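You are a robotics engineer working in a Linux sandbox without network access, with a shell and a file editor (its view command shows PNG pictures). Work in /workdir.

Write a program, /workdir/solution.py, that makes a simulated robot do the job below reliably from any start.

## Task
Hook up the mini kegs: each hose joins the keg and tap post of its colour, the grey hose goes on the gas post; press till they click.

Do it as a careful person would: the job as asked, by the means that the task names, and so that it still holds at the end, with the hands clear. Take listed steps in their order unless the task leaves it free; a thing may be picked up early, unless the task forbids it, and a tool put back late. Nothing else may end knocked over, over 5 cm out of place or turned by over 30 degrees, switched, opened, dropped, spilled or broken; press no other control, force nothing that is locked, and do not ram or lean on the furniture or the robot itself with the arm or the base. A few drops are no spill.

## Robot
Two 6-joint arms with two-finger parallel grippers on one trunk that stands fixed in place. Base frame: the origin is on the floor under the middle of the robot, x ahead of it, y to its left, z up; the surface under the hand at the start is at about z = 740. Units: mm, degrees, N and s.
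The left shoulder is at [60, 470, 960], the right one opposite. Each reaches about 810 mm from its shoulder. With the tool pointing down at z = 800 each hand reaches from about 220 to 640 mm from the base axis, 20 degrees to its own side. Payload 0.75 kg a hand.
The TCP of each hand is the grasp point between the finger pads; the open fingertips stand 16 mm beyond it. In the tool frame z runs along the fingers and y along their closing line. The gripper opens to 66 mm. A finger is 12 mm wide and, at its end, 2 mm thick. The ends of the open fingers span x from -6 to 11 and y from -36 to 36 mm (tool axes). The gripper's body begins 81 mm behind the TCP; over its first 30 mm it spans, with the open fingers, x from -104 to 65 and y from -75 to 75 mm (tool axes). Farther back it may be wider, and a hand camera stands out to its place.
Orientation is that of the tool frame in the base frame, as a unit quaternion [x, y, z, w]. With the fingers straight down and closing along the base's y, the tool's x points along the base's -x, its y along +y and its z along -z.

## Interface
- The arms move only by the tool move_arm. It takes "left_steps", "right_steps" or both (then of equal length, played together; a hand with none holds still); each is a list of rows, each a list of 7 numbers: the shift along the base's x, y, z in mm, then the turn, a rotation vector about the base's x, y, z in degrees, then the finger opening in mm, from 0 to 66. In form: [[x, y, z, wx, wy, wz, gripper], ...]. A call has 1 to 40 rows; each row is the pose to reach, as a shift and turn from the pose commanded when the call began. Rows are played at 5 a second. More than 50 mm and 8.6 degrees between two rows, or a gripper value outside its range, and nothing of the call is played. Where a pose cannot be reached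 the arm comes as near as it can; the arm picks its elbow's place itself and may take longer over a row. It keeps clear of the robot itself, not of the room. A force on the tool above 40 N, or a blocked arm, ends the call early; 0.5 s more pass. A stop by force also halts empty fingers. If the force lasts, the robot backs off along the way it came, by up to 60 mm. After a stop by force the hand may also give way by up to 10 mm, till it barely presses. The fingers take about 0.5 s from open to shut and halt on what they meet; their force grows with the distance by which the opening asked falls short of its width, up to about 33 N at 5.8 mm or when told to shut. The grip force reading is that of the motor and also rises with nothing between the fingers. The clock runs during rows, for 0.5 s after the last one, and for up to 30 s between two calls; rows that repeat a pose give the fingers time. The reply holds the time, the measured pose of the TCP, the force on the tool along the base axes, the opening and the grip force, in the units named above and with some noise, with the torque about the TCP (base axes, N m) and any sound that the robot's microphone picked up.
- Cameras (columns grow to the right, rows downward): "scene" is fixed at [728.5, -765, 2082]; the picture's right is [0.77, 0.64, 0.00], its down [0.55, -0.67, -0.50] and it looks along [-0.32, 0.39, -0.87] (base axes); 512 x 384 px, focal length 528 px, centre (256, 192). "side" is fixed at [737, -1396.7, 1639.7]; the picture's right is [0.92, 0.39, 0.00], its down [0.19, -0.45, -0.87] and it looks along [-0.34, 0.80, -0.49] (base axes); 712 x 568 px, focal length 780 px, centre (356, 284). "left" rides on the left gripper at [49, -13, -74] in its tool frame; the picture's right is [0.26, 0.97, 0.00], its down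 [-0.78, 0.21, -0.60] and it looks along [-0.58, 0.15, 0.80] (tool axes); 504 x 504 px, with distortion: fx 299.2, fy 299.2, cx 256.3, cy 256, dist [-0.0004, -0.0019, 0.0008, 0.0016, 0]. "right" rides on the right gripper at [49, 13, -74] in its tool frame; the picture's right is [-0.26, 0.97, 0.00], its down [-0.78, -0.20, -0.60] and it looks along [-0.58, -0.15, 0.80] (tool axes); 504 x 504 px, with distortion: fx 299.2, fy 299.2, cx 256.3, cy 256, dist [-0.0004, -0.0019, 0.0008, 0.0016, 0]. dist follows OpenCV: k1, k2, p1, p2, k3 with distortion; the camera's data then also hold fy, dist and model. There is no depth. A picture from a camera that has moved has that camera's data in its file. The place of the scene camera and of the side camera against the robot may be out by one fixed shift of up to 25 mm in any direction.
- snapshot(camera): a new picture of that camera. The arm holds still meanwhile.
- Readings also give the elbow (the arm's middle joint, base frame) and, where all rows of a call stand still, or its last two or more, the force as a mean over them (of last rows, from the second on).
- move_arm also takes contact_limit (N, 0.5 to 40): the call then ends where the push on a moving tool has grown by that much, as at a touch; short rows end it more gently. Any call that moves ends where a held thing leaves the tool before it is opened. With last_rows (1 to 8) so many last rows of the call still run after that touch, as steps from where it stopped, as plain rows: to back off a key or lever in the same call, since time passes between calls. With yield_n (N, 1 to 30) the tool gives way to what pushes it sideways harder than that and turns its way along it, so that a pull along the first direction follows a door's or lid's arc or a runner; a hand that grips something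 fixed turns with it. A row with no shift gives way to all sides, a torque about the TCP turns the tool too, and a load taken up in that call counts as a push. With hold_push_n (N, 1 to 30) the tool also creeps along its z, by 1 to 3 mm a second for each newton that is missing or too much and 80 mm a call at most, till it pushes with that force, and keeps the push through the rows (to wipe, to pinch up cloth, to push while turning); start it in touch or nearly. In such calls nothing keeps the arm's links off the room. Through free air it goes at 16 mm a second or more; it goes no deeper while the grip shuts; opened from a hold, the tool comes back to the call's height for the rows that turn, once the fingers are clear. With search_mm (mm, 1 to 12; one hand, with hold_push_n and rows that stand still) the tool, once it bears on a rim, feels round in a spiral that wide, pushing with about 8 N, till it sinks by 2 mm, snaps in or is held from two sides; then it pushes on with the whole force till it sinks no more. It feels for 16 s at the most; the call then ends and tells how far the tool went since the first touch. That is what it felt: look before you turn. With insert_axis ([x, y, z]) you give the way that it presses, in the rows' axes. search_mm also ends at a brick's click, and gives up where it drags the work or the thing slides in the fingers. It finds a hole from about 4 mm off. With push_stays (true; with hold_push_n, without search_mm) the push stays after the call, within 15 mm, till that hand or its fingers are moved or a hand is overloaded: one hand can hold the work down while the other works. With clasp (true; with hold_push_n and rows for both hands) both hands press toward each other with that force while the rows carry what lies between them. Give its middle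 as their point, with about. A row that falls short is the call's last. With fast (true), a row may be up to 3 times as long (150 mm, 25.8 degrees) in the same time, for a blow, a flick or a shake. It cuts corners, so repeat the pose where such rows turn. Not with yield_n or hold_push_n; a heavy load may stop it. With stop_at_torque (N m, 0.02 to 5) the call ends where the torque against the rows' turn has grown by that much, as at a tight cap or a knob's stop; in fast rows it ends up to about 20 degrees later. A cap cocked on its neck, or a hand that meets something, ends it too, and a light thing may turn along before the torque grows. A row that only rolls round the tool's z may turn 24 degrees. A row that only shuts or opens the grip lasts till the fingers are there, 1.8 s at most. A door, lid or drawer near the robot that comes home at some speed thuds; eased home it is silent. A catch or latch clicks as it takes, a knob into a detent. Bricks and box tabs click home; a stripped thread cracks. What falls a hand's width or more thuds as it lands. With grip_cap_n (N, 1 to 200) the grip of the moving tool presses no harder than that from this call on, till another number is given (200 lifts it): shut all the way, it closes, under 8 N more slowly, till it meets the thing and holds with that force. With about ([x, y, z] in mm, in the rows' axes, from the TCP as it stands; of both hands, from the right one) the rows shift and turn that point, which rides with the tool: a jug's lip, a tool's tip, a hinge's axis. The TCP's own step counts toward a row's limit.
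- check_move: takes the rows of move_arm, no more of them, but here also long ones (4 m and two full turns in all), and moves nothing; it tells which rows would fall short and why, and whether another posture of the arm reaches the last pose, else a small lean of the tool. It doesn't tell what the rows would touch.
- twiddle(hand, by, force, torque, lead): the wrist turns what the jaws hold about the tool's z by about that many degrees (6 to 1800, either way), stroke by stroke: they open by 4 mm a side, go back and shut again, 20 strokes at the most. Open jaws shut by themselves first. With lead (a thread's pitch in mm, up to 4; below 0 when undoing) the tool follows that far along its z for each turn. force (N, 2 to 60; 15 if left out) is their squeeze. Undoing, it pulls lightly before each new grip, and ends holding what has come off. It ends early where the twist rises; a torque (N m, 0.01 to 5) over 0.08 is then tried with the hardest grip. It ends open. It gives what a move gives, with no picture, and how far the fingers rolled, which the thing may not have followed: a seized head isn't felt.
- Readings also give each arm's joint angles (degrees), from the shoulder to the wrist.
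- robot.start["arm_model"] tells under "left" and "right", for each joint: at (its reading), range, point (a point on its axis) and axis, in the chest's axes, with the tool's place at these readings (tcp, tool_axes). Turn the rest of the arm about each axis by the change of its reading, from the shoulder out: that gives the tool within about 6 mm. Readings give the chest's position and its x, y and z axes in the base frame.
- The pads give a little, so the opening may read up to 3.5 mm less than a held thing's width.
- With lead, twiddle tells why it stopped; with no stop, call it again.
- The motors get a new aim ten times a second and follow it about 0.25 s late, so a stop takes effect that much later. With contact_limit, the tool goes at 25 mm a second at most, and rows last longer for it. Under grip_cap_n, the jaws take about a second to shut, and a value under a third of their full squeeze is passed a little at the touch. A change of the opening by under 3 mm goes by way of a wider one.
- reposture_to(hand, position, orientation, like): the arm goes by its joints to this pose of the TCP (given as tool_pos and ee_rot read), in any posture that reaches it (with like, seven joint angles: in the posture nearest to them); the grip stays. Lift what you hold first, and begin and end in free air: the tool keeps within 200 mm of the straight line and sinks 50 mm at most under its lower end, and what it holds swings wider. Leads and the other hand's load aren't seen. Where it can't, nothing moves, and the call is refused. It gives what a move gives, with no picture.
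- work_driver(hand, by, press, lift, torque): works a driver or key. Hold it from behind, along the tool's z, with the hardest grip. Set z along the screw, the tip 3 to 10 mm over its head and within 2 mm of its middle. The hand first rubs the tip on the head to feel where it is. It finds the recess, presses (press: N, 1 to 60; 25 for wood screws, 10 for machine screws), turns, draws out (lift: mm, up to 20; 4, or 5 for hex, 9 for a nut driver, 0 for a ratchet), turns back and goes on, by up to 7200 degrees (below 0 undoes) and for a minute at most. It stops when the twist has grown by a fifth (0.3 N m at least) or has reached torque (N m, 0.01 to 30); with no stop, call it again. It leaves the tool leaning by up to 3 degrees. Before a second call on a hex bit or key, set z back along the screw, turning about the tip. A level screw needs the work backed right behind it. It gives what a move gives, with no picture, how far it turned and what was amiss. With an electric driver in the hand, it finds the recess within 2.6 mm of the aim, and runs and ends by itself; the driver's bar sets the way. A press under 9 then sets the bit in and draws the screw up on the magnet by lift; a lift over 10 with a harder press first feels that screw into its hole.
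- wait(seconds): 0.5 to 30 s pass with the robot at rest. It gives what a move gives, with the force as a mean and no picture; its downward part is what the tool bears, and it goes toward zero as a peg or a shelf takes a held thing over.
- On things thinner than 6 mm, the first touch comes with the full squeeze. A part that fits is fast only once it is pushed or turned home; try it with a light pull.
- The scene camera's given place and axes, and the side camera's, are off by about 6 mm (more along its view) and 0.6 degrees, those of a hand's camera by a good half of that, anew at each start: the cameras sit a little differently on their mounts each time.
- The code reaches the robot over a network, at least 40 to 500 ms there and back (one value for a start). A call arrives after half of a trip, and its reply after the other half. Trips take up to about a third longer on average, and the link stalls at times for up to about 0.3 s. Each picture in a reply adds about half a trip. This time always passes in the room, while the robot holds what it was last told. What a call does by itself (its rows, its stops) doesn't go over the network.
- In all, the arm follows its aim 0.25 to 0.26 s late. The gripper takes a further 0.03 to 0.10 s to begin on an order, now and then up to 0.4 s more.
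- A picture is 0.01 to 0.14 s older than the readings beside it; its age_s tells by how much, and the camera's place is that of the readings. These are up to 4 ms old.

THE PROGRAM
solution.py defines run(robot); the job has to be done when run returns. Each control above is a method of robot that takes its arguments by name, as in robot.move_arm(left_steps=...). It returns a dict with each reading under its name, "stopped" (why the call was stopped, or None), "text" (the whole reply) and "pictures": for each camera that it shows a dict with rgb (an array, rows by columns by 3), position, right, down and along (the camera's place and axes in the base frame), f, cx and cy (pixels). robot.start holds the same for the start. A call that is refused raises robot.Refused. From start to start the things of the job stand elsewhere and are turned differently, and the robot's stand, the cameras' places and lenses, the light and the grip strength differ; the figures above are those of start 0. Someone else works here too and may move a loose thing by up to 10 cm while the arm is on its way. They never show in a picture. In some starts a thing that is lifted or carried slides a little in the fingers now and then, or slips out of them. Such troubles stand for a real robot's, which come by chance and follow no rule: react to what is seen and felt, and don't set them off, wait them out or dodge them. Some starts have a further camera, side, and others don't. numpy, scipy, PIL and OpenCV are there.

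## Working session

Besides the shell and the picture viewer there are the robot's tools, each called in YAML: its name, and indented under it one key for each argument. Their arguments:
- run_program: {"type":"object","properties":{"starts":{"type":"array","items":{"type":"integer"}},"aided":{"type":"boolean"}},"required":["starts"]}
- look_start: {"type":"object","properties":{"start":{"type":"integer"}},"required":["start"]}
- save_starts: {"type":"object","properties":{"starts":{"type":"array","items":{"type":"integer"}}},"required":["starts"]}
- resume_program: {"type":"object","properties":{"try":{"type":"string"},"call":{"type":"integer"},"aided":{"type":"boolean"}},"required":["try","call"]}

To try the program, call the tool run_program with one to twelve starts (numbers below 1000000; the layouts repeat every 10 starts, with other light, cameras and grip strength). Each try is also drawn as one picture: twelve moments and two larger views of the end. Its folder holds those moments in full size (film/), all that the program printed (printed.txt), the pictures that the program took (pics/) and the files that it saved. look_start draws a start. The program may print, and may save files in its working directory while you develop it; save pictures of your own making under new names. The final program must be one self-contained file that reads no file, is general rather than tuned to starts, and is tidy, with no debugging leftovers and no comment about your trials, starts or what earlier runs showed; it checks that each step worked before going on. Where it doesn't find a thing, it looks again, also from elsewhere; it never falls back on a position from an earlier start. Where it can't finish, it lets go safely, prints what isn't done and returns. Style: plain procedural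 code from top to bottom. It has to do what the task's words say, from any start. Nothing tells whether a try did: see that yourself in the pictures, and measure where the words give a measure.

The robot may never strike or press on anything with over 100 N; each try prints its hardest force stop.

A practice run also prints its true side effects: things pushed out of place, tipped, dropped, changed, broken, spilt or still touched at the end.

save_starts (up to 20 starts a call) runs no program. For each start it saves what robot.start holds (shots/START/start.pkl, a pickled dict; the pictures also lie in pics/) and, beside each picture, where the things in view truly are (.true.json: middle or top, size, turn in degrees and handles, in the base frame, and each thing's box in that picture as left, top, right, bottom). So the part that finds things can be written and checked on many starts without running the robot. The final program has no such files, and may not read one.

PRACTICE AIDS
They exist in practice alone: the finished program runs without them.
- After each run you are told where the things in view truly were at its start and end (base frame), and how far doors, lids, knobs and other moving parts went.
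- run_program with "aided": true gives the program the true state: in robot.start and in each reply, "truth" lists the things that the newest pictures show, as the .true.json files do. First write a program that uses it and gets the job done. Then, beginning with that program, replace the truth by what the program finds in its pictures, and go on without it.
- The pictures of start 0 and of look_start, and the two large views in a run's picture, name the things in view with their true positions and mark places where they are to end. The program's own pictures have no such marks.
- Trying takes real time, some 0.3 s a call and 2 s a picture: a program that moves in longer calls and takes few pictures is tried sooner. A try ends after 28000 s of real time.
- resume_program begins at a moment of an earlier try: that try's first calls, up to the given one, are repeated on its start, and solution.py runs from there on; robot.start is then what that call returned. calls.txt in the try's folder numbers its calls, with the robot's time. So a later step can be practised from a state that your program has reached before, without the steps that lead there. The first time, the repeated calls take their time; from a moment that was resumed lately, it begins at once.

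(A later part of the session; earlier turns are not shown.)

```bash
cd /workdir && ls && ls runs | tail -20 && wc -l src/*.py dev/*.py && cat build.sh
```

```text
__pycache__
build.sh
cache
dev
pics
runs
shots
solution.py
src
start0
v
007_start3
007_start4
007_start5
007_start6
007_start7
007_start8
007_start9
009_start5
010_start5
011_start5
011_start8
012_start5
013_start5
014_start105
015_start105
016_start100
016_start101
016_start102
016_start103
016_start104
    62 src/p0_head.py
   163 src/p1_arm.py
   192 src/p2_calib.py
   162 src/p3_find.py
   170 src/p4_plugs.py
   262 src/p5_plan.py
   317 src/p6_act.py
    24 dev/ba.py
   100 dev/ba2.py
    46 dev/base.py
    12 dev/e1.py
    15 dev/e2.py
    12 dev/e3.py
     9 dev/ed.py
    33 dev/fit.py
    21 dev/fit2.py
    30 dev/geo.py
    23 dev/jf.py
    37 dev/lib.py
    16 dev/mont.py
  1378 dev/ok_v1.py
    21 dev/prof.py
    28 dev/t1.py
    13 dev/t10.py
     9 dev/t11.py
    20 dev/t12.py
    36 dev/t13.py
    34 dev/t14.py
    23 dev/t15.py
    21 dev/t16.py
     8 dev/t17.py
    21 dev/t2.py
    17 dev/t3.py
    39 dev/t4.py
    12 dev/t5.py
    19 dev/t6.py
    17 dev/t7.py
    34 dev/t8.py
    14 dev/t9.py
    53 dev/trace.py
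    43 dev/x1.py
    62 dev/x_common.py
    10 dev/x_survey.py
  3638 total
#!/bin/bash
cd /workdir; cat src/p*.py > solution.py; [ "$1" = dev ] && cat dev/trace.py >> solution.py; python -m pyflakes solution.py 2>/dev/null; python -m py_compile solution.py; wc -l solution.py
```

```bash
cd /workdir && cat src/p0_head.py src/p1_arm.py
```

```text
"""Hook up the mini kegs: press each hose's plugs onto the posts of its colour.

Units are mm, degrees and N. A pose is a pair (position, rotation matrix) in the base frame.
"Read" poses are what the motors report; "true" poses are corrected by the calibration.
"""
import cv2
import numpy as np
from scipy.spatial.transform import Rotation

HANDS = ('left', 'right')
UP = np.array([0.0, 0.0, 1.0])
TABLE = 740.0


# ---------------------------------------------------------------- geometry

def unit(v):
    return v / np.linalg.norm(v, axis=-1, keepdims=True)


def wrap(angle):
    return (angle + 180.0) % 360.0 - 180.0


def ramp(value, low, high):
    return np.clip((value - low) / (high - low), 0, 1)


def heading(v):
    return np.degrees(np.arctan2(v[1], v[0]))


def towards(angle):
    return np.array([np.cos(np.radians(angle)), np.sin(np.radians(angle)), 0.0])


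def angle_between(a, b):
    return np.degrees(np.arccos(np.clip(unit(a) @ unit(b), -1, 1)))


def rot_z(angle):
    c, s = np.cos(np.radians(angle)), np.sin(np.radians(angle))
    return np.array([[c, -s, 0], [s, c, 0], [0, 0, 1]])


def rot_y(angle):
    c, s = np.cos(np.radians(angle)), np.sin(np.radians(angle))
    return np.array([[c, 0, s], [0, 1, 0], [-s, 0, c]])


def turn(vector):
    return cv2.Rodrigues(np.radians(np.asarray(vector, float)))[0]


def turn_vector(matrix):
    return Rotation.from_matrix(matrix).as_rotvec(degrees=True)


def leaning(azimuth, lean):
    """Tool axes with the fingers pointing down and, by `lean`, towards `azimuth`."""
    return rot_z(azimuth) @ rot_y(180.0 - lean)


# ---------------------------------------------------------------- the arms

JOINTS = [0, 1, 3, 4, 5, 6]
# How far each joint's command runs ahead before friction lets the joint follow.
SLACK = np.array([0.12, 0.7, 0.22, 0.2, 0.15, 0.1])
STIFFNESS = np.array([5.0, 5.0, 5.5, 1.5, 1.5, 1.5])  # N m per degree


def make_arm(start, hand):
    """Link lengths, camera mount and running state of one arm."""
    model = start['arm_model'][hand]
    points, joints = np.array(model['point']), np.array(model['at'])[JOINTS]
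    sign = np.sign(model['axis'][0][2])
    upper = points[3] - points[1]
    arm = dict(hand=hand, sign=sign, shoulder=points[1] + start['chest position'],
               upper=np.linalg.norm(upper), fore=np.linalg.norm(points[5] - points[3]),
               tool=np.linalg.norm(model['tcp'] - points[5]),
               crank=np.degrees(np.arctan2(upper @ towards(sign * joints[0]), upper[2])) - joints[1],
               limits=np.array(model['range'])[JOINTS], error=np.zeros(12), slack=np.zeros(6), grip=66.0, clicked=False)
    take_readings(arm, start)
    arm['command'] = arm['read']
    picture, axes = start['pictures'][hand], np.array(model['tool_axes']).T
    arm['mount'] = (axes.T @ (picture['position'] - arm['read'][0]), square(axes.T @ picture_axes(picture)))
    return arm


def square(matrix):
    u, _, v = np.linalg.svd(matrix)
    return u @ v


def picture_axes(picture):
    return square(np.array([picture['right'], picture['down'], picture['along']]).T)


def take_readings(arm, reply):
    hand = arm['hand']
    arm['read'] = (np.array(reply[hand + '_tool_pos'], float), Rotation.from_quat(reply[hand + '_ee_rot']).as_matrix())
    arm['joints'] = np.array(reply[hand + '_joint angles'])[JOINTS]
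    arm['force'] = np.array(reply[hand + '_contact_force'], float)
    arm['opening'] = reply[hand + '_opening']


def forward(arm, q):
    """Tool pose at the joint angles q."""
    sign = arm['sign']
    base = rot_z(sign * q[0])
    fore = base @ rot_y(q[1] + q[2])
    axes = fore @ rot_z(sign * q[3]) @ rot_y(q[4]) @ rot_z(sign * q[5])
    elbow = arm['shoulder'] + arm['upper'] * (base @ rot_y(q[1] + arm['crank']))[:, 2]
    return elbow + arm['fore'] * fore[:, 2] + arm['tool'] * axes[:, 2], axes


def inverse(arm, pose):
    """Joint angles for a tool pose, with the elbow up and the wrist bent down; None where the arm is too short."""
    sign, upper, fore = arm['sign'], arm['upper'], arm['fore']
    wrist = pose[0] - arm['tool'] * pose[1][:, 2] - arm['shoulder']
    span = np.linalg.norm(wrist)
    if not 100 < span < upper + fore - 1:
        return None
    elbow = np.degrees(np.arccos((span ** 2 - upper ** 2 - fore ** 2) / (2 * upper * fore)))
    rise = np.degrees(np.arctan2(np.hypot(*wrist[:2]), wrist[2])
                      - np.arccos((span ** 2 + upper ** 2 - fore ** 2) / (2 * span * upper)))
    rest = (rot_z(heading(wrist)) @ rot_y(rise + elbow)).T @ pose[1]
    roll, pitch = heading(rest[:, 2]), np.degrees(np.arccos(np.clip(rest[2, 2], -1, 1)))
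    spin = heading([-rest[2, 0], rest[2, 1]])
    return np.array([sign * heading(wrist), rise - arm['crank'], elbow + arm['crank'], sign * roll, pitch, sign * spin])


def corrected(arm, pose, q, error=None):
    """The true tool pose that belongs to a read pose taken at about the joint angles q."""
    error = arm['error'] if error is None else error
    (p0, r0), (p1, r1) = forward(arm, q), forward(arm, q + error[:6])
    change = r1 @ r0.T
    return p1 + change @ (pose[0] - p0), change @ pose[1]


def tool_pose(arm):
    return corrected(arm, arm['read'], arm['joints'])


def joints_for(arm, pose):
    """Joint readings that bring the tool truly to a pose, or None if it is not well within reach."""
    q = inverse(arm, pose)
    if q is None:
        return None
    q = q - arm['error'][:6]
    inside = np.all(q > arm['limits'][:, 0] + 4) and np.all(q < arm['limits'][:, 1] - 4)
    return q if inside and q[2] > arm['crank'] + 16 and q[4] > 14 else None


def rows_through(arm, poses, grip):
    here = arm['command']
    return [[*map(float, p - here[0]), *map(float, turn_vector(r @ here[1].T)), float(grip)] for p, r in poses]


def play(robot, arms, paths):
    """Send the hands named in `paths` through their read poses, one row each; returns the last reply."""
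    count = max(len(path) for path in paths.values())
    paths = {hand: path + path[-1:] * (count - len(path)) for hand, path in paths.items()}
    for first in range(0, count, 40):
        parts = {hand: path[first:first + 40] for hand, path in paths.items()}
        steps = {hand + '_steps': rows_through(arms[hand], part, arms[hand]['grip']) for hand, part in parts.items()}
        reply = robot.move_arm(**steps)
        if 'out of reach' in reply['text']:
            reply = dict(reply, stopped='out of reach')
        for arm in arms.values():
            take_readings(arm, reply)
        for hand, part in parts.items():
            arm = arms[hand]
            last = [q for pose in [arm['command'], *part][-5:] if (q := inverse(arm, pose)) is not None]
            for change in np.diff(last, axis=0) if last else ():
                arm['slack'] = np.clip(arm['slack'] + change, -SLACK, SLACK)
            arm['command'] = arm['read'] if reply['stopped'] else part[-1]
            arm['clicked'] |= any(sound in str(reply.get('heard')) for sound in ('snap', 'click'))
        if reply['stopped']:
            break
    return reply


def straight(first, last, step=30.0):
    """Poses along a straight line, without the first."""
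    shift, change = last[0] - first[0], turn_vector(last[1] @ first[1].T)
    count = int(max(1, np.ceil(np.linalg.norm(shift) / step), np.ceil(np.linalg.norm(change) / 8.2)))
    return [(first[0] + shift * k / count, turn(change * k / count) @ first[1]) for k in range(1, count + 1)]


def by_joints(arm, goals, step=35.0):
    """Read poses that take the arm through the joint angles in `goals`, each joint at an even pace."""
    first = inverse(arm, arm['command'])
    first = arm['joints'] if first is None else first
    path = [arm['command']]
    for begin, goal in zip([first, *goals], goals):
        knots = path[-1:] + [forward(arm, q) for q in np.linspace(begin, goal, 61)[1:]]
        cost = np.cumsum([max(np.linalg.norm(b[0] - a[0]) / step, np.linalg.norm(turn_vector(b[1] @ a[1].T)) / 6.5)
                          for a, b in zip(knots, knots[1:])])
        count = int(np.ceil(cost[-1] + 1e-6))
        for k in range(1, count + 1):
            path += straight(path[-1], knots[1 + min(59, np.searchsorted(cost, cost[-1] * k / count))], 45.0)
        path += path[-1:]
    return path[1:]


def steer(robot, arms, arm, goal, step=15.0):
    """One move to a true pose near by, which allows for the arm's sag and for the slack in its joints."""
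    wanted, now, aim = (inverse(arm, pose) for pose in (goal, arm['read'], arm['command']))
    if wanted is None:
        return None
    wanted = wanted - arm['error'][:6]
    now, aim = (arm['joints'] if q is None else q for q in (now, aim))
    change = wanted - now
    take_up = (np.sign(change) * SLACK - arm['slack']) * ramp(np.abs(change), 0.03, 0.15)
    return play(robot, arms, {arm['hand']: straight(arm['command'], forward(arm, aim + change + take_up), step)})


def deflection(arm, point, force):
    """How far beyond their places the joints must be commanded to exert a force at a point of the tool."""
    place, axes = forward(arm, arm['joints'])
    local = axes.T @ (point - tool_pose(arm)[0])
    moved = [forward(arm, arm['joints'] + change) for change in np.eye(6) * np.degrees(1e-4)]
    levers = np.array([p + r @ local - place - axes @ local for p, r in moved]) * 10
    return levers @ force / STIFFNESS
```

```bash
cd /workdir && cat src/p5_plan.py src/p6_act.py
```

```text
# ---------------------------------------------------------------- keeping clear
# A solid is a box with a rounded rim: its middle, its axes, its half sizes and the radius added around its z.

def rod(foot, axis, length, radius):
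    return np.array([*(foot + axis * length / 2), *across(axis)[0], *across(axis)[1], *axis, 0, 0, length / 2, radius])


def block(centre, axes, half):
    return np.array([*centre, *axes.T.ravel(), half[0] - 8, half[1] - 8, half[2], 8])


def clearance(points, solids):
    """The least distance of some points from some solids; below zero where they reach into one."""
    axes = solids[:, 3:12].reshape(-1, 3, 3)
    local = np.abs(axes @ points.T - axes @ solids[:, :3, None]) - solids[:, 12:15, None]
    side = np.sqrt(np.maximum(local[:, 0], 0) ** 2 + np.maximum(local[:, 1], 0) ** 2) - solids[:, 15:]
    outside = np.sqrt(np.maximum(side, 0) ** 2 + np.maximum(local[:, 2], 0) ** 2)
    return np.min(outside + np.minimum(np.maximum(side, local[:, 2]), 0))


def row_axes(posts):
    """Level axes of the row of posts: away from the robot, from the taps to the kegs, up."""
    return rot_z(heading(posts['keg', 'blue'] - posts['tap', 'grey']) - 90)


def fixed_solids(posts):
    """Kegs, manifold, posts and gas bottle, placed by the posts, and the robot's own platform."""
    axes, flat = row_axes(posts), np.array([1, 1, 0])
    taps = np.array([place for (kind, _), place in posts.items() if kind == 'tap']) * flat + TABLE * UP
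    kegs = np.array([place for (kind, _), place in posts.items() if kind == 'keg']) * flat + TABLE * UP
    length = np.ptp(taps @ axes[:, 1]) / 2 + 42
    bottle = posts['tap', 'grey'] * flat + TABLE * UP + axes @ [47, -116, 0]
    return np.array([block(taps.mean(0) + 35 * UP, axes, (25, length, 35)), rod(bottle, UP, 125, 38), rod(bottle, UP, 215, 24),
                     block([0, 0, TABLE + 115], np.eye(3), (205, 600, 28))]
                    + [rod(keg, UP, height, radius) for keg in kegs for height, radius in ((118, 56), (135, 46), (166, 33))]
                    + [rod(place - 15 * UP, UP, 15, RING[2]) for place in posts.values()]
                    + [rod(place, UP, NIPPLE[1], NIPPLE[2]) for place in posts.values()])


def plug_solids(plug):
    """A plug's barb with the start of its hose, its collar and its body."""
    return np.array([rod(plug['place'] + BARB_HEIGHT * plug['axis'], plug['barb'], 40, 4),
                     rod(plug['place'], plug['axis'], COLLAR[1], COLLAR[2]), rod(plug['place'], plug['axis'], CAP[1], BODY[2])])


def box_points(low, high, step=22.0):
    grid = np.stack(np.meshgrid(*[np.linspace(a, b, int((b - a) / step) + 2) for a, b in zip(low, high)]), -1).reshape(-1, 3)
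    return grid[np.any((grid == low) | (grid == high), axis=1)]


def finger_points(opening):
    corners = np.array([finger_corners(side, opening, length)[1] for side in (-1, 1) for length in (0, 5, 11, 18, 26, 36, 48, 62, 78)])
    return np.concatenate([corners, (corners + corners[:, [1, 0, 3, 2]])[:, ::2] / 2], 1).reshape(-1, 3)


# The hand behind its fingers: rail, camera, bracket and motor.
HAND = np.concatenate([box_points((-20, -75, -100), (20, 75, -75)), box_points((40, -32, -95), (62, 32, -72)),
                       box_points((-104, -30, -140), (-45, 30, -100), 35), box_points((-40, -30, -200), (25, 30, -110), 45)])
OPENING = 45.0
FINGERS = finger_points(OPENING)


def arm_points(arm, q, pose):
    """Points on the hand behind its fingers and on the underside of the forearm."""
    wrist = pose[0] - arm['tool'] * pose[1][:, 2]
    elbow = arm['shoulder'] + arm['upper'] * (rot_z(arm['sign'] * q[0]) @ rot_y(q[1] + arm['crank']))[:, 2]
    return np.concatenate([pose[0] + HAND @ pose[1].T, np.linspace(wrist, elbow, 10)[:7] - 35 * UP])


def retreat(pose, distance):
    """The pose from which the fingers come down on a plug, and to which they leave it."""
    return pose[0] + distance * unit(UP - pose[1][:, 2]), pose[1]


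def pose_cost(arm, pose, solids):
    """How awkward it is to bring the open fingers to a pose; infinite if out of reach or if anything is in the way."""
    joints, above = joints_for(arm, pose), joints_for(arm, retreat(pose, 60))
    if joints is None or above is None:
        return np.inf
    body, fingers = arm_points(arm, joints, pose), pose[0] + FINGERS @ pose[1].T
    lift = retreat(pose, 1)[0] - pose[0]
    near = solids[np.linalg.norm(solids[:, :2] - pose[0][:2], axis=1) < 330]
    room = min(body[:, 2].min() - TABLE, clearance(np.concatenate([body, body + 55 * lift]), solids))
    tight = clearance(np.concatenate([fingers, fingers + 20 * lift, fingers + 45 * lift]), near) if len(near) else 99
    low = fingers[:, 2].min() - TABLE
    if room < 5 or tight < 1 or low < 0.5:
        return np.inf
    bend = min(joints[2], above[2]) - arm['crank']
    return (3 * ramp(room, 22, 5) ** 2 + 3 * ramp(tight, 9, 1) ** 2 + ramp(low, 5, 0) + 2 * ramp(bend, 45, 16) ** 2
            + ramp(joints[4], 35, 14) + 0.5 * ramp(abs(joints[5]), 90, 170) + 1.5 * ramp(abs(joints[3]), 35, 150))


# ---------------------------------------------------------------- choosing what to do

# Ways to hold a plug: how far above its mouth, the lean of the fingers against its axis, and what that costs.
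HOLDS = [(24, -20, 0.5), (23, 0, 0.0), (24, 15, 0.0), (25, 30, 0.1), (25, 45, 0.3), (25, 58, 1.0),
         (9, 45, 2.0), (8, 55, 2.2), (7, 70, 2.6), (7, 90, 3.0), (7, -90, 3.5), (7, -70, 3.5), (8, -55, 3.5), (9, -45, 3.5)]
STAND_COST = 3.0


def is_upright(plug):
    return plug['axis'][2] > 0.8


def grasp_pose(plug, grasp):
    """The tool pose of a grasp, and how the plug then sits in the tool frame."""
    height, lean, azimuth, side = grasp
    first = plug['barb'] if is_upright(plug) else unit(plug['axis'] * plug['axis'][2] - UP)
    frame = np.array([first, np.cross(plug['axis'], first), plug['axis']]).T @ rot_z(azimuth)
    level = frame @ rot_y(180 - lean)
    axes = turn(frame[:, 0] * side) @ level
    held = dict(colour=plug['colour'], axis=level.T @ plug['axis'], barb=level.T @ plug['barb'],
                width=2 * (BODY if height > COLLAR[1] else COLLAR)[2])
    held['place'] = PAD - height * held['axis']
    return (plug['place'] + (height + abs(side) / 8) * plug['axis'] - axes @ PAD, axes), held


def grasp_cost(work, pose, held):
    """A grasp should leave the barb free, and differ from those that have failed."""
    if pose[1][2, 2] > -0.4:
        return np.inf
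    shut = FINGERS - np.sign(FINGERS) * [0, (OPENING - held['width']) / 2, 0]
    coming = FINGERS + 12 * (retreat(pose, 1)[0] - pose[0]) @ pose[1]
    room = clearance(np.concatenate([shut, (shut + FINGERS) / 2, FINGERS, coming]), plug_solids(held)[:1])
    failures = sum(np.linalg.norm(pose[0] - place) < 25 and np.trace(pose[1].T @ axes) > 2.8 for place, axes in work['failed'])
    return 2 * ramp(room, 8, 0) ** 2 + 1.5 * failures if room > 0.5 else np.inf


def upright_pose(held, spot, azimuth):
    """The tool pose that stands a held plug on a spot with its barb towards `azimuth`."""
    axes = rot_z(azimuth) @ np.array([held['barb'], np.cross(held['axis'], held['barb']), held['axis']])
    return spot - axes @ held['place'], axes


def obstacles(work, without=None):
    plugs = [plug for plug in [*work['plugs'], *work['seated'].values()] if plug is not without]
    return np.concatenate([work['fixed'], *map(plug_solids, plugs)])


def without_post(solids, post):
    return solids[(np.linalg.norm(solids[:, :2] - post[:2], axis=1) > 8) | (solids[:, 2] < post[2] - 12)]


def barb_cost(work, key, barb):
    """A hose should leave its post to the front, and keep off the posts that are still free."""
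    end = work['posts'][key] + 55 * barb
    free = [place for other, place in work['posts'].items() if other != key and other not in work['seated']]
    return (1.2 * ramp(barb @ row_axes(work['posts'])[:, 0], -1, 0.8) ** 1.5
            + sum(2 * ramp(np.linalg.norm((end - place)[:2]), 60, 30) for place in free))


def best_seat(work, arm, held, key, memo):
    """The cost of the best way to put a held plug on a post, and the barb's azimuth for it."""
    post, solids = work['posts'][key], without_post(obstacles(work), work['posts'][key])
    offset = heading(upright_pose(held, post, 0)[1][:, 1])
    hold = (arm['hand'], key, *np.round([*held['place'], *held['axis']], 2))
    if hold not in memo:
        memo[hold] = [(way, pose_cost(arm, upright_pose(held, post, way - offset), solids)) for way in range(0, 360, 15)]
    return min([(cost + barb_cost(work, key, towards(way - offset)), way - offset) for way, cost in memo[hold] if cost < np.inf],
               default=(np.inf, 0))


def post_for(work, plug):
    """The post that a loose plug belongs on: of a hose's two plugs, the one further along the row goes to the keg."""
    free = [key for key in work['posts'] if key[1] == plug['colour'] and key not in work['seated']]
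    twins = [other for other in work['plugs'] if other['colour'] == plug['colour'] and other is not plug]
    if len(free) == 2 and twins:
        return 'keg' if (middle(plug) - middle(twins[0])) @ row_axes(work['posts'])[:, 1] > 0 else 'tap', plug['colour']
    return min(free, key=lambda key: np.linalg.norm(work['posts'][key] - middle(plug)))


def drag_cost(work, plug, spot):
    """The cost of taking a plug so far that its hose drags the other end along."""
    ends = [other for other in [*work['plugs'], *work['seated'].values()] if other['colour'] == plug['colour'] and other is not plug]
    return sum(4 * ramp(np.linalg.norm(middle(other) - spot), 490, 640) for other in ends)


def free_spots(work, plug, key):
    """Open places on the table where a plug can be stood for a better grasp, best first, each with its cost."""
    post, axes = work['posts'][key], row_axes(work['posts'])
    spots = (post * [1, 1, 0] + TABLE * UP) + level_grid((-190, -120), (-300, 301), 0, 20).reshape(-1, 3) @ axes.T
    others = [middle(other) + 15 * other['barb'] for other in work['plugs'] if other is not plug]
    hoses = sum(level_colours(plug['views'], (spots + 3 * UP + 12 * towards(angle))[None].astype(np.float32))[0].max(1)
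                for angle in range(0, 360, 45))
    costs = [np.linalg.norm(spot - plug['place']) / 200 + np.linalg.norm((spot - post)[:2]) / 300 + drag_cost(work, plug, spot)
             + 3 * ramp(spot[0], 345, 300) + sum(6 * ramp(np.linalg.norm((spot - other)[:2]), 95, 45) for other in others)
             for spot in spots] + np.minimum(hoses, 1.5)
    return [(costs[k], spots[k]) for k in np.argsort(costs)[[0, 2, 5, 9, 14, 20, 30, 45]]]


def in_room(held, pose):
    """A held plug in the base frame, for a given tool pose."""
    return dict(held, place=pose[0] + pose[1] @ held['place'], axis=pose[1] @ held['axis'], barb=pose[1] @ held['barb'])


def best_stand(work, arm, held, plug, key, spots):
    """The cost and the tool pose of the best way to put a held plug down: upright if it can be, else lying."""
    solids, best = obstacles(work, plug), (np.inf, None)
    shoulder = work['arms']['left' if key[0] == 'keg' else 'right']['shoulder']
    lean = np.degrees(np.arctan2(-held['axis'][0], -held['axis'][2]))
    for cost, spot in spots:
        inward = heading(unit(shoulder - spot) - 0.5 * row_axes(work['posts'])[:, 0])
        ways = [(extra, upright_pose(held, spot + 2 * UP, inward + change))
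                for change, extra in ((0, 0), (-30, 0.3), (30, 0.3), (180, 1), (-60, 1.2), (60, 1.2), (150, 1.4), (210, 1.4))]
        for change in (0, -35, 35, -70, 70):
            axes = leaning(inward + change + 180 * (lean < 0), np.clip(lean - np.copysign(90, lean), -25, 35))
            lying = in_room(held, (np.zeros(3), axes))
            lowest = min(underside(lying['place'], lying['axis']), (FINGERS @ axes.T)[:, 2].min() - 3)
            ways.append((9 + abs(change) / 50, (spot + (2 - lowest) * UP, axes)))
        for extra, pose in ways:
            if cost + extra < best[0]:
                best = min(best, (cost + extra + pose_cost(arm, pose, solids), pose), key=lambda way: way[0])
    return best


def plan_plug(work, plug, key, limit, may_seat):
    """The cheapest job under `limit` that takes a plug to its post, or to a better place on the table; else None."""
    solids, memo, picks, best = obstacles(work, plug), {}, [], None
    sides = [(0, 0.0), (-12, 0.7), (12, 0.7), (-24, 2.2), (24, 2.2)]
    holds = sorted((cost + extra, height, lean, side) for height, lean, cost in HOLDS for side, extra in sides
                   if side == 0 or is_upright(plug) and height > COLLAR[1])
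    for base, height, lean, side in holds:
        for azimuth in range(0, 360, 15) if base < limit else ():
            grasp = (height, lean, azimuth, side)
            pose, held = grasp_pose(plug, grasp)
            own = base + grasp_cost(work, pose, held)
            for arm in work['arms'].values():
                cost = own + pose_cost(arm, pose, solids) if own < limit else np.inf
                if cost < limit:
                    picks.append(dict(cost=cost, arm=arm, grasp=grasp, held=held, plug=plug, key=key))
                    cost += best_seat(work, arm, held, key, memo)[0] if may_seat else 6 + STAND_COST
                if cost < limit:
                    best, limit = dict(picks[-1], cost=cost, stand=False), cost
    best = best if may_seat else None
    extra = STAND_COST + 2 * work['stood'].count(key)
    picks = [pick for pick in sorted(picks, key=lambda pick: pick['cost']) if pick['cost'] + extra < limit]
    spots = free_spots(work, plug, key) if picks else []
    for pick in picks[:12]:
        if pick['cost'] + extra < limit:
            cost = pick['cost'] + extra + 0.5 * best_stand(work, pick['arm'], pick['held'], plug, key, spots)[0]
            if cost < limit:
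                best, limit = dict(pick, cost=cost, stand=True), cost
    return best


def choose_job(work):
    """What to do next: hoses go from the back to the front, each is finished before the next, and the gas comes last."""
    queue, best, limit = [], None, 60.0
    for plug in work['plugs']:
        key = post_for(work, plug)
        waits = plug['colour'] == 'grey' and any(other['colour'] != 'grey' for other in work['plugs'])
        crowds = any(gap(plug, other) < 75 for other in work['plugs'] if other is not plug)
        begun = any(colour == plug['colour'] for _, colour in work['seated'])
        depth = (work['posts'][key] - middle(plug)) @ row_axes(work['posts'])[:, 0]
        if crowds or not waits:
            queue.append((depth / 80 + drag_cost(work, plug, work['posts'][key]) + 2 * (not begun) + 3 * waits, plug, key, waits))
    for rank, plug, key, waits in sorted(queue, key=lambda entry: entry[0]):
        job = plan_plug(work, plug, key, limit - rank, not waits)
        if job:
            best, limit = job, rank + job['cost']
    return best

# ---------------------------------------------------------------- moving about

PARK = (320, 440, 1020, 0, 0)
SAFE_HEIGHT = TABLE + 245


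def leg_cost(arm, first, last, solids, held):
    """The cost of a move by the joints: its length, how near it comes to things, and how far it sweeps low over the hoses."""
    floor = TABLE + 110 if held else SAFE_HEIGHT - 15
    tips = FINGERS[::2] if held is None else np.concatenate([FINGERS[::2], rims(held['place'], held['axis'], COLLAR)[::6]])
    cost, before = np.abs(last - first).max() / 150, forward(arm, first + arm['error'][:6])[0]
    for q in np.linspace(first, last, 2 + int(np.abs(last - first).max() / 5))[1:]:
        pose = forward(arm, q + arm['error'][:6])
        points = np.concatenate([arm_points(arm, q, pose)[::2], pose[0] + tips @ pose[1].T])
        room = min(clearance(points, solids), points[:, 2].min() - TABLE)
        step, before = pose[0] - before, pose[0]
        cost += (np.linalg.norm(step) + 10) / 300 * (1 + 60 * ramp(room, 28, -10) ** 2)
        cost += np.linalg.norm(step[:2]) / 40 * ramp(pose[0][2], floor, floor - 90)
    return cost


def lifted(arm, pose, height):
    """Joints for a pose raised to a height, and drawn in as far as the arm needs for that."""
    inward = unit((arm['shoulder'] - pose[0]) * [1, 1, 0])
    for back in range(0, 200, 30):
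        q = joints_for(arm, (pose[0] + max(height - pose[0][2], 0) * UP + back * inward, pose[1]))
        if q is not None:
            return q
    return None


def travel(work, arm, goal, held=None, solids=None):
    """Take a hand to a true pose by the clearest of a few ways; tells whether it got there."""
    solids = obstacles(work) if solids is None else solids
    if np.linalg.norm(arm['command'][0] - arm['read'][0]) > 30:
        arm['command'] = arm['read']
    here, last = tool_pose(arm), joints_for(arm, goal)
    if last is None:
        return False
    front = (goal[0] - 80 * row_axes(work['posts'])[:, 0], goal[1])
    heights = (here[0][2] + 45, SAFE_HEIGHT + 25) if held else (SAFE_HEIGHT, SAFE_HEIGHT + 60)
    outs = [q for height in heights if (q := lifted(arm, here, height)) is not None]
    ins = [q for pose, height in ((front if held else goal, heights[0]), (goal, heights[1]))
           if (q := lifted(arm, pose, height)) is not None]
    outs = [(0.0, [])] + [(0.3 + leg_cost(arm, arm['joints'], q, solids, held), [q]) for q in outs]
    ins = [(0.0, [])] + [(0.3 + leg_cost(arm, q, last, solids, held), [q]) for q in ins]
    _, vias = min([(a + b + leg_cost(arm, (out or [arm['joints']])[0], (into or [last])[0], solids, held), out + into)
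                   for a, out in outs for b, into in ins], key=lambda way: way[0])
    reply = play(work['robot'], work['arms'], {arm['hand']: by_joints(arm, vias + [last], 28.0 if held else 40.0)})
    return not reply['stopped'] and np.linalg.norm(tool_pose(arm)[0] - goal[0]) < 35


def make_room(work, arm=None):
    """Park every hand but the one that is to work."""
    for other in work['arms'].values():
        if other is not arm and np.linalg.norm(tool_pose(other)[0] - mirrored(other, *PARK)[0]) > 60:
            travel(work, other, mirrored(other, *PARK))


def settle(work, arm, goal, within, tries):
    """Steer till the tool is within a level and a vertical distance of a pose; returns how far it is off."""
    for _ in range(tries):
        reply = steer(work['robot'], work['arms'], arm, goal)
        miss = goal[0] - tool_pose(arm)[0]
        if reply is None or reply['stopped']:
            return np.inf
        if np.linalg.norm(miss[:2]) < within[0] and abs(miss[2]) < within[1]:
            break
    return np.linalg.norm(miss)


def shift(work, arm, change, step=20.0):
    goal = (arm['command'][0] + change, arm['command'][1])
    return play(work['robot'], work['arms'], {arm['hand']: straight(arm['command'], goal, step)})


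def set_grip(work, arm, opening):
    arm['grip'] = opening
    play(work['robot'], work['arms'], {arm['hand']: [arm['command']] * 3})


def let_go(work, arm):
    """Open the fingers and draw them clear."""
    set_grip(work, arm, OPENING)
    pose = tool_pose(arm)
    shift(work, arm, retreat(pose, 70)[0] - pose[0])


def holds(arm):
    return arm['grip'] == 0 and arm['opening'] > 17


# ---------------------------------------------------------------- keeping track of the plugs

def loose_counts(work):
    counts = {colour: sum(key[1] == colour and key not in work['seated'] for key in work['posts']) for colour in COLOURS}
    return {colour: count for colour, count in counts.items() if count}


def take_stock(work, views, y_range=(-640, 640)):
    """Bring the list of loose plugs up to date; those that the views cannot show stay as they were."""
    counts = loose_counts(work)
    solids = np.concatenate([work['fixed'], *map(plug_solids, work['seated'].values())])
    found = [dict(plug, fresh=len(plug['views']) > 1) for plug in find_plugs(views, counts, solids, y_range)]
    kept = [plug for plug in work['plugs'] if all(gap(plug, other) > 25 for other in found if other['fresh'])
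            and (len(seeing(views, middle(plug))) < 2 or not y_range[0] + 30 < plug['place'][1] < y_range[1] - 30)]
    work['plugs'] = []
    for colour, count in counts.items():
        new, old = ([plug for plug in plugs if plug['colour'] == colour] for plugs in (found, kept))
        old.sort(key=lambda plug: -min([gap(plug, other) for other in new], default=0))
        sure = [plug for plug in new if plug['fresh'] and plug['merit'] > 0.25]
        unsure = [plug for plug in new if all(gap(plug, other) > 45 for other in sure + old)]
        work['plugs'] += (sure + old + unsure)[:count]


def inspect(work, plug):
    """Look at the place of a plug from two sides, and from a third if it doesn't show."""
    spot, views = middle(plug), []
    arm = min(work['arms'].values(), key=lambda arm: np.linalg.norm(arm['shoulder'] - spot))
    make_room(work, arm)
    arm['grip'] = 66.0
    side = np.sign(wrap(heading(-tool_pose(arm)[1][:, 0]) - heading(spot - arm['shoulder'])) + 1e-6)
    for change in (45 * side, -45 * side, 0):
        for lean in (10, 20, 30, 0, -10):
            axes = leaning(heading(spot - arm['shoulder']) + change, lean)
            sight = axes @ arm['mount'][1] @ [0, -0.42, 1]
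            place = spot - axes @ arm['mount'][0]
            pose = (place + sight * (SAFE_HEIGHT - 10 - place[2]) / sight[2], axes)
            if pose_cost(arm, pose, obstacles(work)) < 3 and travel(work, arm, pose):
                views.append(look(work['robot'], arm))
                break
        if len(views) >= 2 or views and change == 0:
            work['plugs'] = [other for other in work['plugs'] if other is not plug]
            take_stock(work, views, (spot[1] - 170, spot[1] + 170))
            if any(other['fresh'] and other['colour'] == plug['colour'] and gap(plug, other) < 170 for other in work['plugs']):
                break
    work['plugs'] = [other for other in work['plugs'] if other is not plug]


def search(work):
    """Look over the whole table again."""
    make_room(work)
    for arm in work['arms'].values():
        arm['grip'] = 66.0
    work['plugs'] = []
    take_stock(work, survey(work['robot'], work['arms']))


# ---------------------------------------------------------------- taking a plug and pressing it home

def take(work, job):
    """Pick up a plug; returns how it sits in the hand, or None if the hand has come away empty."""
    arm, plug, grasp = job['arm'], job['plug'], job['grasp']
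    pose = grasp_pose(plug, grasp)[0]
    arm['grip'] = OPENING
    if not travel(work, arm, retreat(pose, 62)):
        return None
    view = look(work['robot'], arm)
    place, axis, quality = fit_plug([view], plug['colour'], plug['place'], plug['axis'], (9, 9, 1.5, 3, 3), 6.0)
    if quality < 0.5:
        return None
    barb = find_barb([view], plug['colour'], place, axis)[0]
    if angle_between(barb, plug['barb']) > 14:
        barb = unit(plug['barb'] - (plug['barb'] @ axis) * axis)
    plug = dict(plug, place=place, axis=axis, barb=barb)
    pose, held = grasp_pose(plug, grasp)
    if settle(work, arm, retreat(pose, 32), (2, 5), 3) < 8 and settle(work, arm, pose, (1.5, 1.2), 4) < 4:
        reached = tool_pose(arm)
        set_grip(work, arm, 0.0)
        if abs(arm['opening'] - held['width']) < 2.5:
            shift(work, arm, 65 * UP)
            if holds(arm):
                slip = reached[1].T @ (pose[0] - reached[0]) * [1, 0, 1]
                return dict(held, place=held['place'] + slip)
    let_go(work, arm)
    return None


def put_down(work, arm, held, plug, key):
    """Set a held plug down on an open part of the table; returns where it is."""
    pose = best_stand(work, arm, held, plug, key, free_spots(work, plug, key))[1]
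    if pose and travel(work, arm, (pose[0] + 60 * UP, pose[1]), held) and holds(arm):
        held = fit_in_hand(look(work['robot'], arm), held) or held
        pose = best_stand(work, arm, held, plug, key, [(0, in_room(held, pose)['place'] * [1, 1, 0] + TABLE * UP)])[1] or pose
        if travel(work, arm, (pose[0] + 40 * UP, pose[1]), held):
            settle(work, arm, (pose[0] + 12 * UP, pose[1]), (3, 4), 2)
            settle(work, arm, (pose[0] - 2 * UP, pose[1]), (3, 1.5), 2)
    left = in_room(held, tool_pose(arm))
    let_go(work, arm)
    return left


def press(work, arm, pose, post):
    """Press a plug that hovers over its post down till it clicks; tells whether it then stands a light pull."""
    def push(force):
        goal = forward(arm, base + deflection(arm, post + 10 * UP, np.array(force, float)))
        return play(work['robot'], work['arms'], {arm['hand']: straight(arm['command'], goal, 9.0)})

    arm['clicked'] = False
    steer(work['robot'], work['arms'], arm, (pose[0] + 11 * UP, pose[1]), 5.0)
    height = tool_pose(arm)[0][2] - pose[0][2]
    base = inverse(arm, (arm['command'][0] - min(height, 16) * UP, arm['command'][1]))
    if base is None:
        return False
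    for force in [(0, 0, 0), (0, 0, -8), (0, 0, -15), (0, 0, -21), (0, 0, -26), (0, 0, -31),
                  (6, 0, -31), (-6, 0, -31), (0, 6, -33), (0, -6, -33)]:
        stopped = push(force)['stopped']
        height = tool_pose(arm)[0][2] - pose[0][2]
        if arm['clicked'] or stopped or not holds(arm) or height < -9 or (height > 16 and force[2] < -10):
            break
    push((0, 0, 0))
    height = tool_pose(arm)[0][2]
    push((0, 0, 12))
    fast = arm['clicked'] and tool_pose(arm)[0][2] - height < 4
    if fast:
        push((0, 0, 0))
    return fast


def connect(work, arm, held, key):
    """Carry a held plug to its post and press it home; returns the hold, and whether the plug is on."""
    post = work['posts'][key]
    for attempt in range(4):
        cost, azimuth = best_seat(work, arm, held, key, {})
        if cost == np.inf or not holds(arm):
            break
        pose = upright_pose(held, post, azimuth)
        if not travel(work, arm, (pose[0] + 58 * UP - 10 * unit(pose[1][:, 0] * [1, 1, 0]), pose[1]), held) or not holds(arm):
            continue
        view = look(work['robot'], arm)
        held = fit_in_hand(view, held) or held
        carried = in_room(held, view['tool'])
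        covers = [rims(carried['place'], carried['axis'], part, 1.5) for part in (COLLAR, BODY)]
        seen, quality = fit_post([view], key[1], post, (5, 5, 2), 5.0, covers)
        target = seen if quality > 0.5 else post
        swung = angle_between(carried['axis'], UP)
        pose = upright_pose(held, target, heading(carried['barb']))
        if swung > 15 or pose_cost(arm, pose, without_post(obstacles(work), post)) == np.inf:
            continue
        if settle(work, arm, (pose[0] + 28 * UP, pose[1]), (1.0, 4), 5) > 6 or not holds(arm):
            continue
        if press(work, arm, pose, target):
            return held, True
        settle(work, arm, (pose[0] + 40 * UP, pose[1]), (5, 12), 2)
    return held, False


def is_seated(views, key, post):
    """Whether the views show a plug of the right colour standing on a post."""
    views = seeing(views, post + 30 * UP)
    return hunt(lambda places, axes: plug_scores(views, key[1], places, axes), np.tile(post, (6, 1)), np.tile(UP, (6, 1)), 2.5, 1.0)[2] > 0.2


def do_job(work, job):
    arm, plug, key = job['arm'], job['plug'], job['key']
    make_room(work, arm)
    held = take(work, job)
    for other in work['plugs']:
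        other['fresh'] = False
    if held is None:
        work['failed'].append(grasp_pose(plug, job['grasp'])[0])
        return
    work['plugs'] = [other for other in work['plugs'] if other is not plug]
    held = fit_in_hand(look(work['robot'], arm), held) or held
    held, done = (held, False) if job['stand'] else connect(work, arm, held, key)
    left = in_room(held, tool_pose(arm))
    if done:
        let_go(work, arm)
        work['seated'][key] = dict(left, place=work['posts'][key], axis=UP)
        return
    if holds(arm):
        left = put_down(work, arm, held, plug, key)
        work['stood'].append(key)
    else:
        left = dict(left, place=left['place'] * [1, 1, 0] + TABLE * UP, axis=UP)
    work['plugs'].append(dict(plug, place=left['place'], axis=left['axis'], barb=left['barb'], fresh=False))


# ---------------------------------------------------------------- the job

def get_ready(robot):
    """Calibrate the arms and find the posts and plugs; None if that fails even after a second look."""
    arms, views = {hand: make_arm(robot.start, hand) for hand in HANDS}, []
    for _ in range(2):
        views += survey(robot, arms)
        posts = find_posts(views) if calibrate(arms, views) else {}
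        if len(posts) == 7:
            work = dict(robot=robot, arms=arms, posts=posts, fixed=fixed_solids(posts), plugs=[], seated={}, failed=[], stood=[])
            take_stock(work, views)
            return work
    return None


def run(robot):
    work = get_ready(robot)
    if work is None:
        print('Nothing is hooked up: the posts were not found.')
        return
    searched, jobs = True, 0
    while len(work['seated']) < len(work['posts']) and jobs < 30:
        complete = len(work['plugs']) + len(work['seated']) == len(work['posts'])
        job = choose_job(work) if complete or searched else None
        if job is None and searched:
            break
        if job is None:
            search(work)
            searched = True
        elif not job['plug']['fresh']:
            inspect(work, job['plug'])
            jobs += 0.25
        else:
            do_job(work, job)
            searched, jobs = False, jobs + 1
    make_room(work)
    missing = [' '.join(key[::-1]) for key in work['posts'] if key not in work['seated']]
    print('Not hooked up: ' + ', '.join(missing) if missing else 'All plugs have clicked home.')
```

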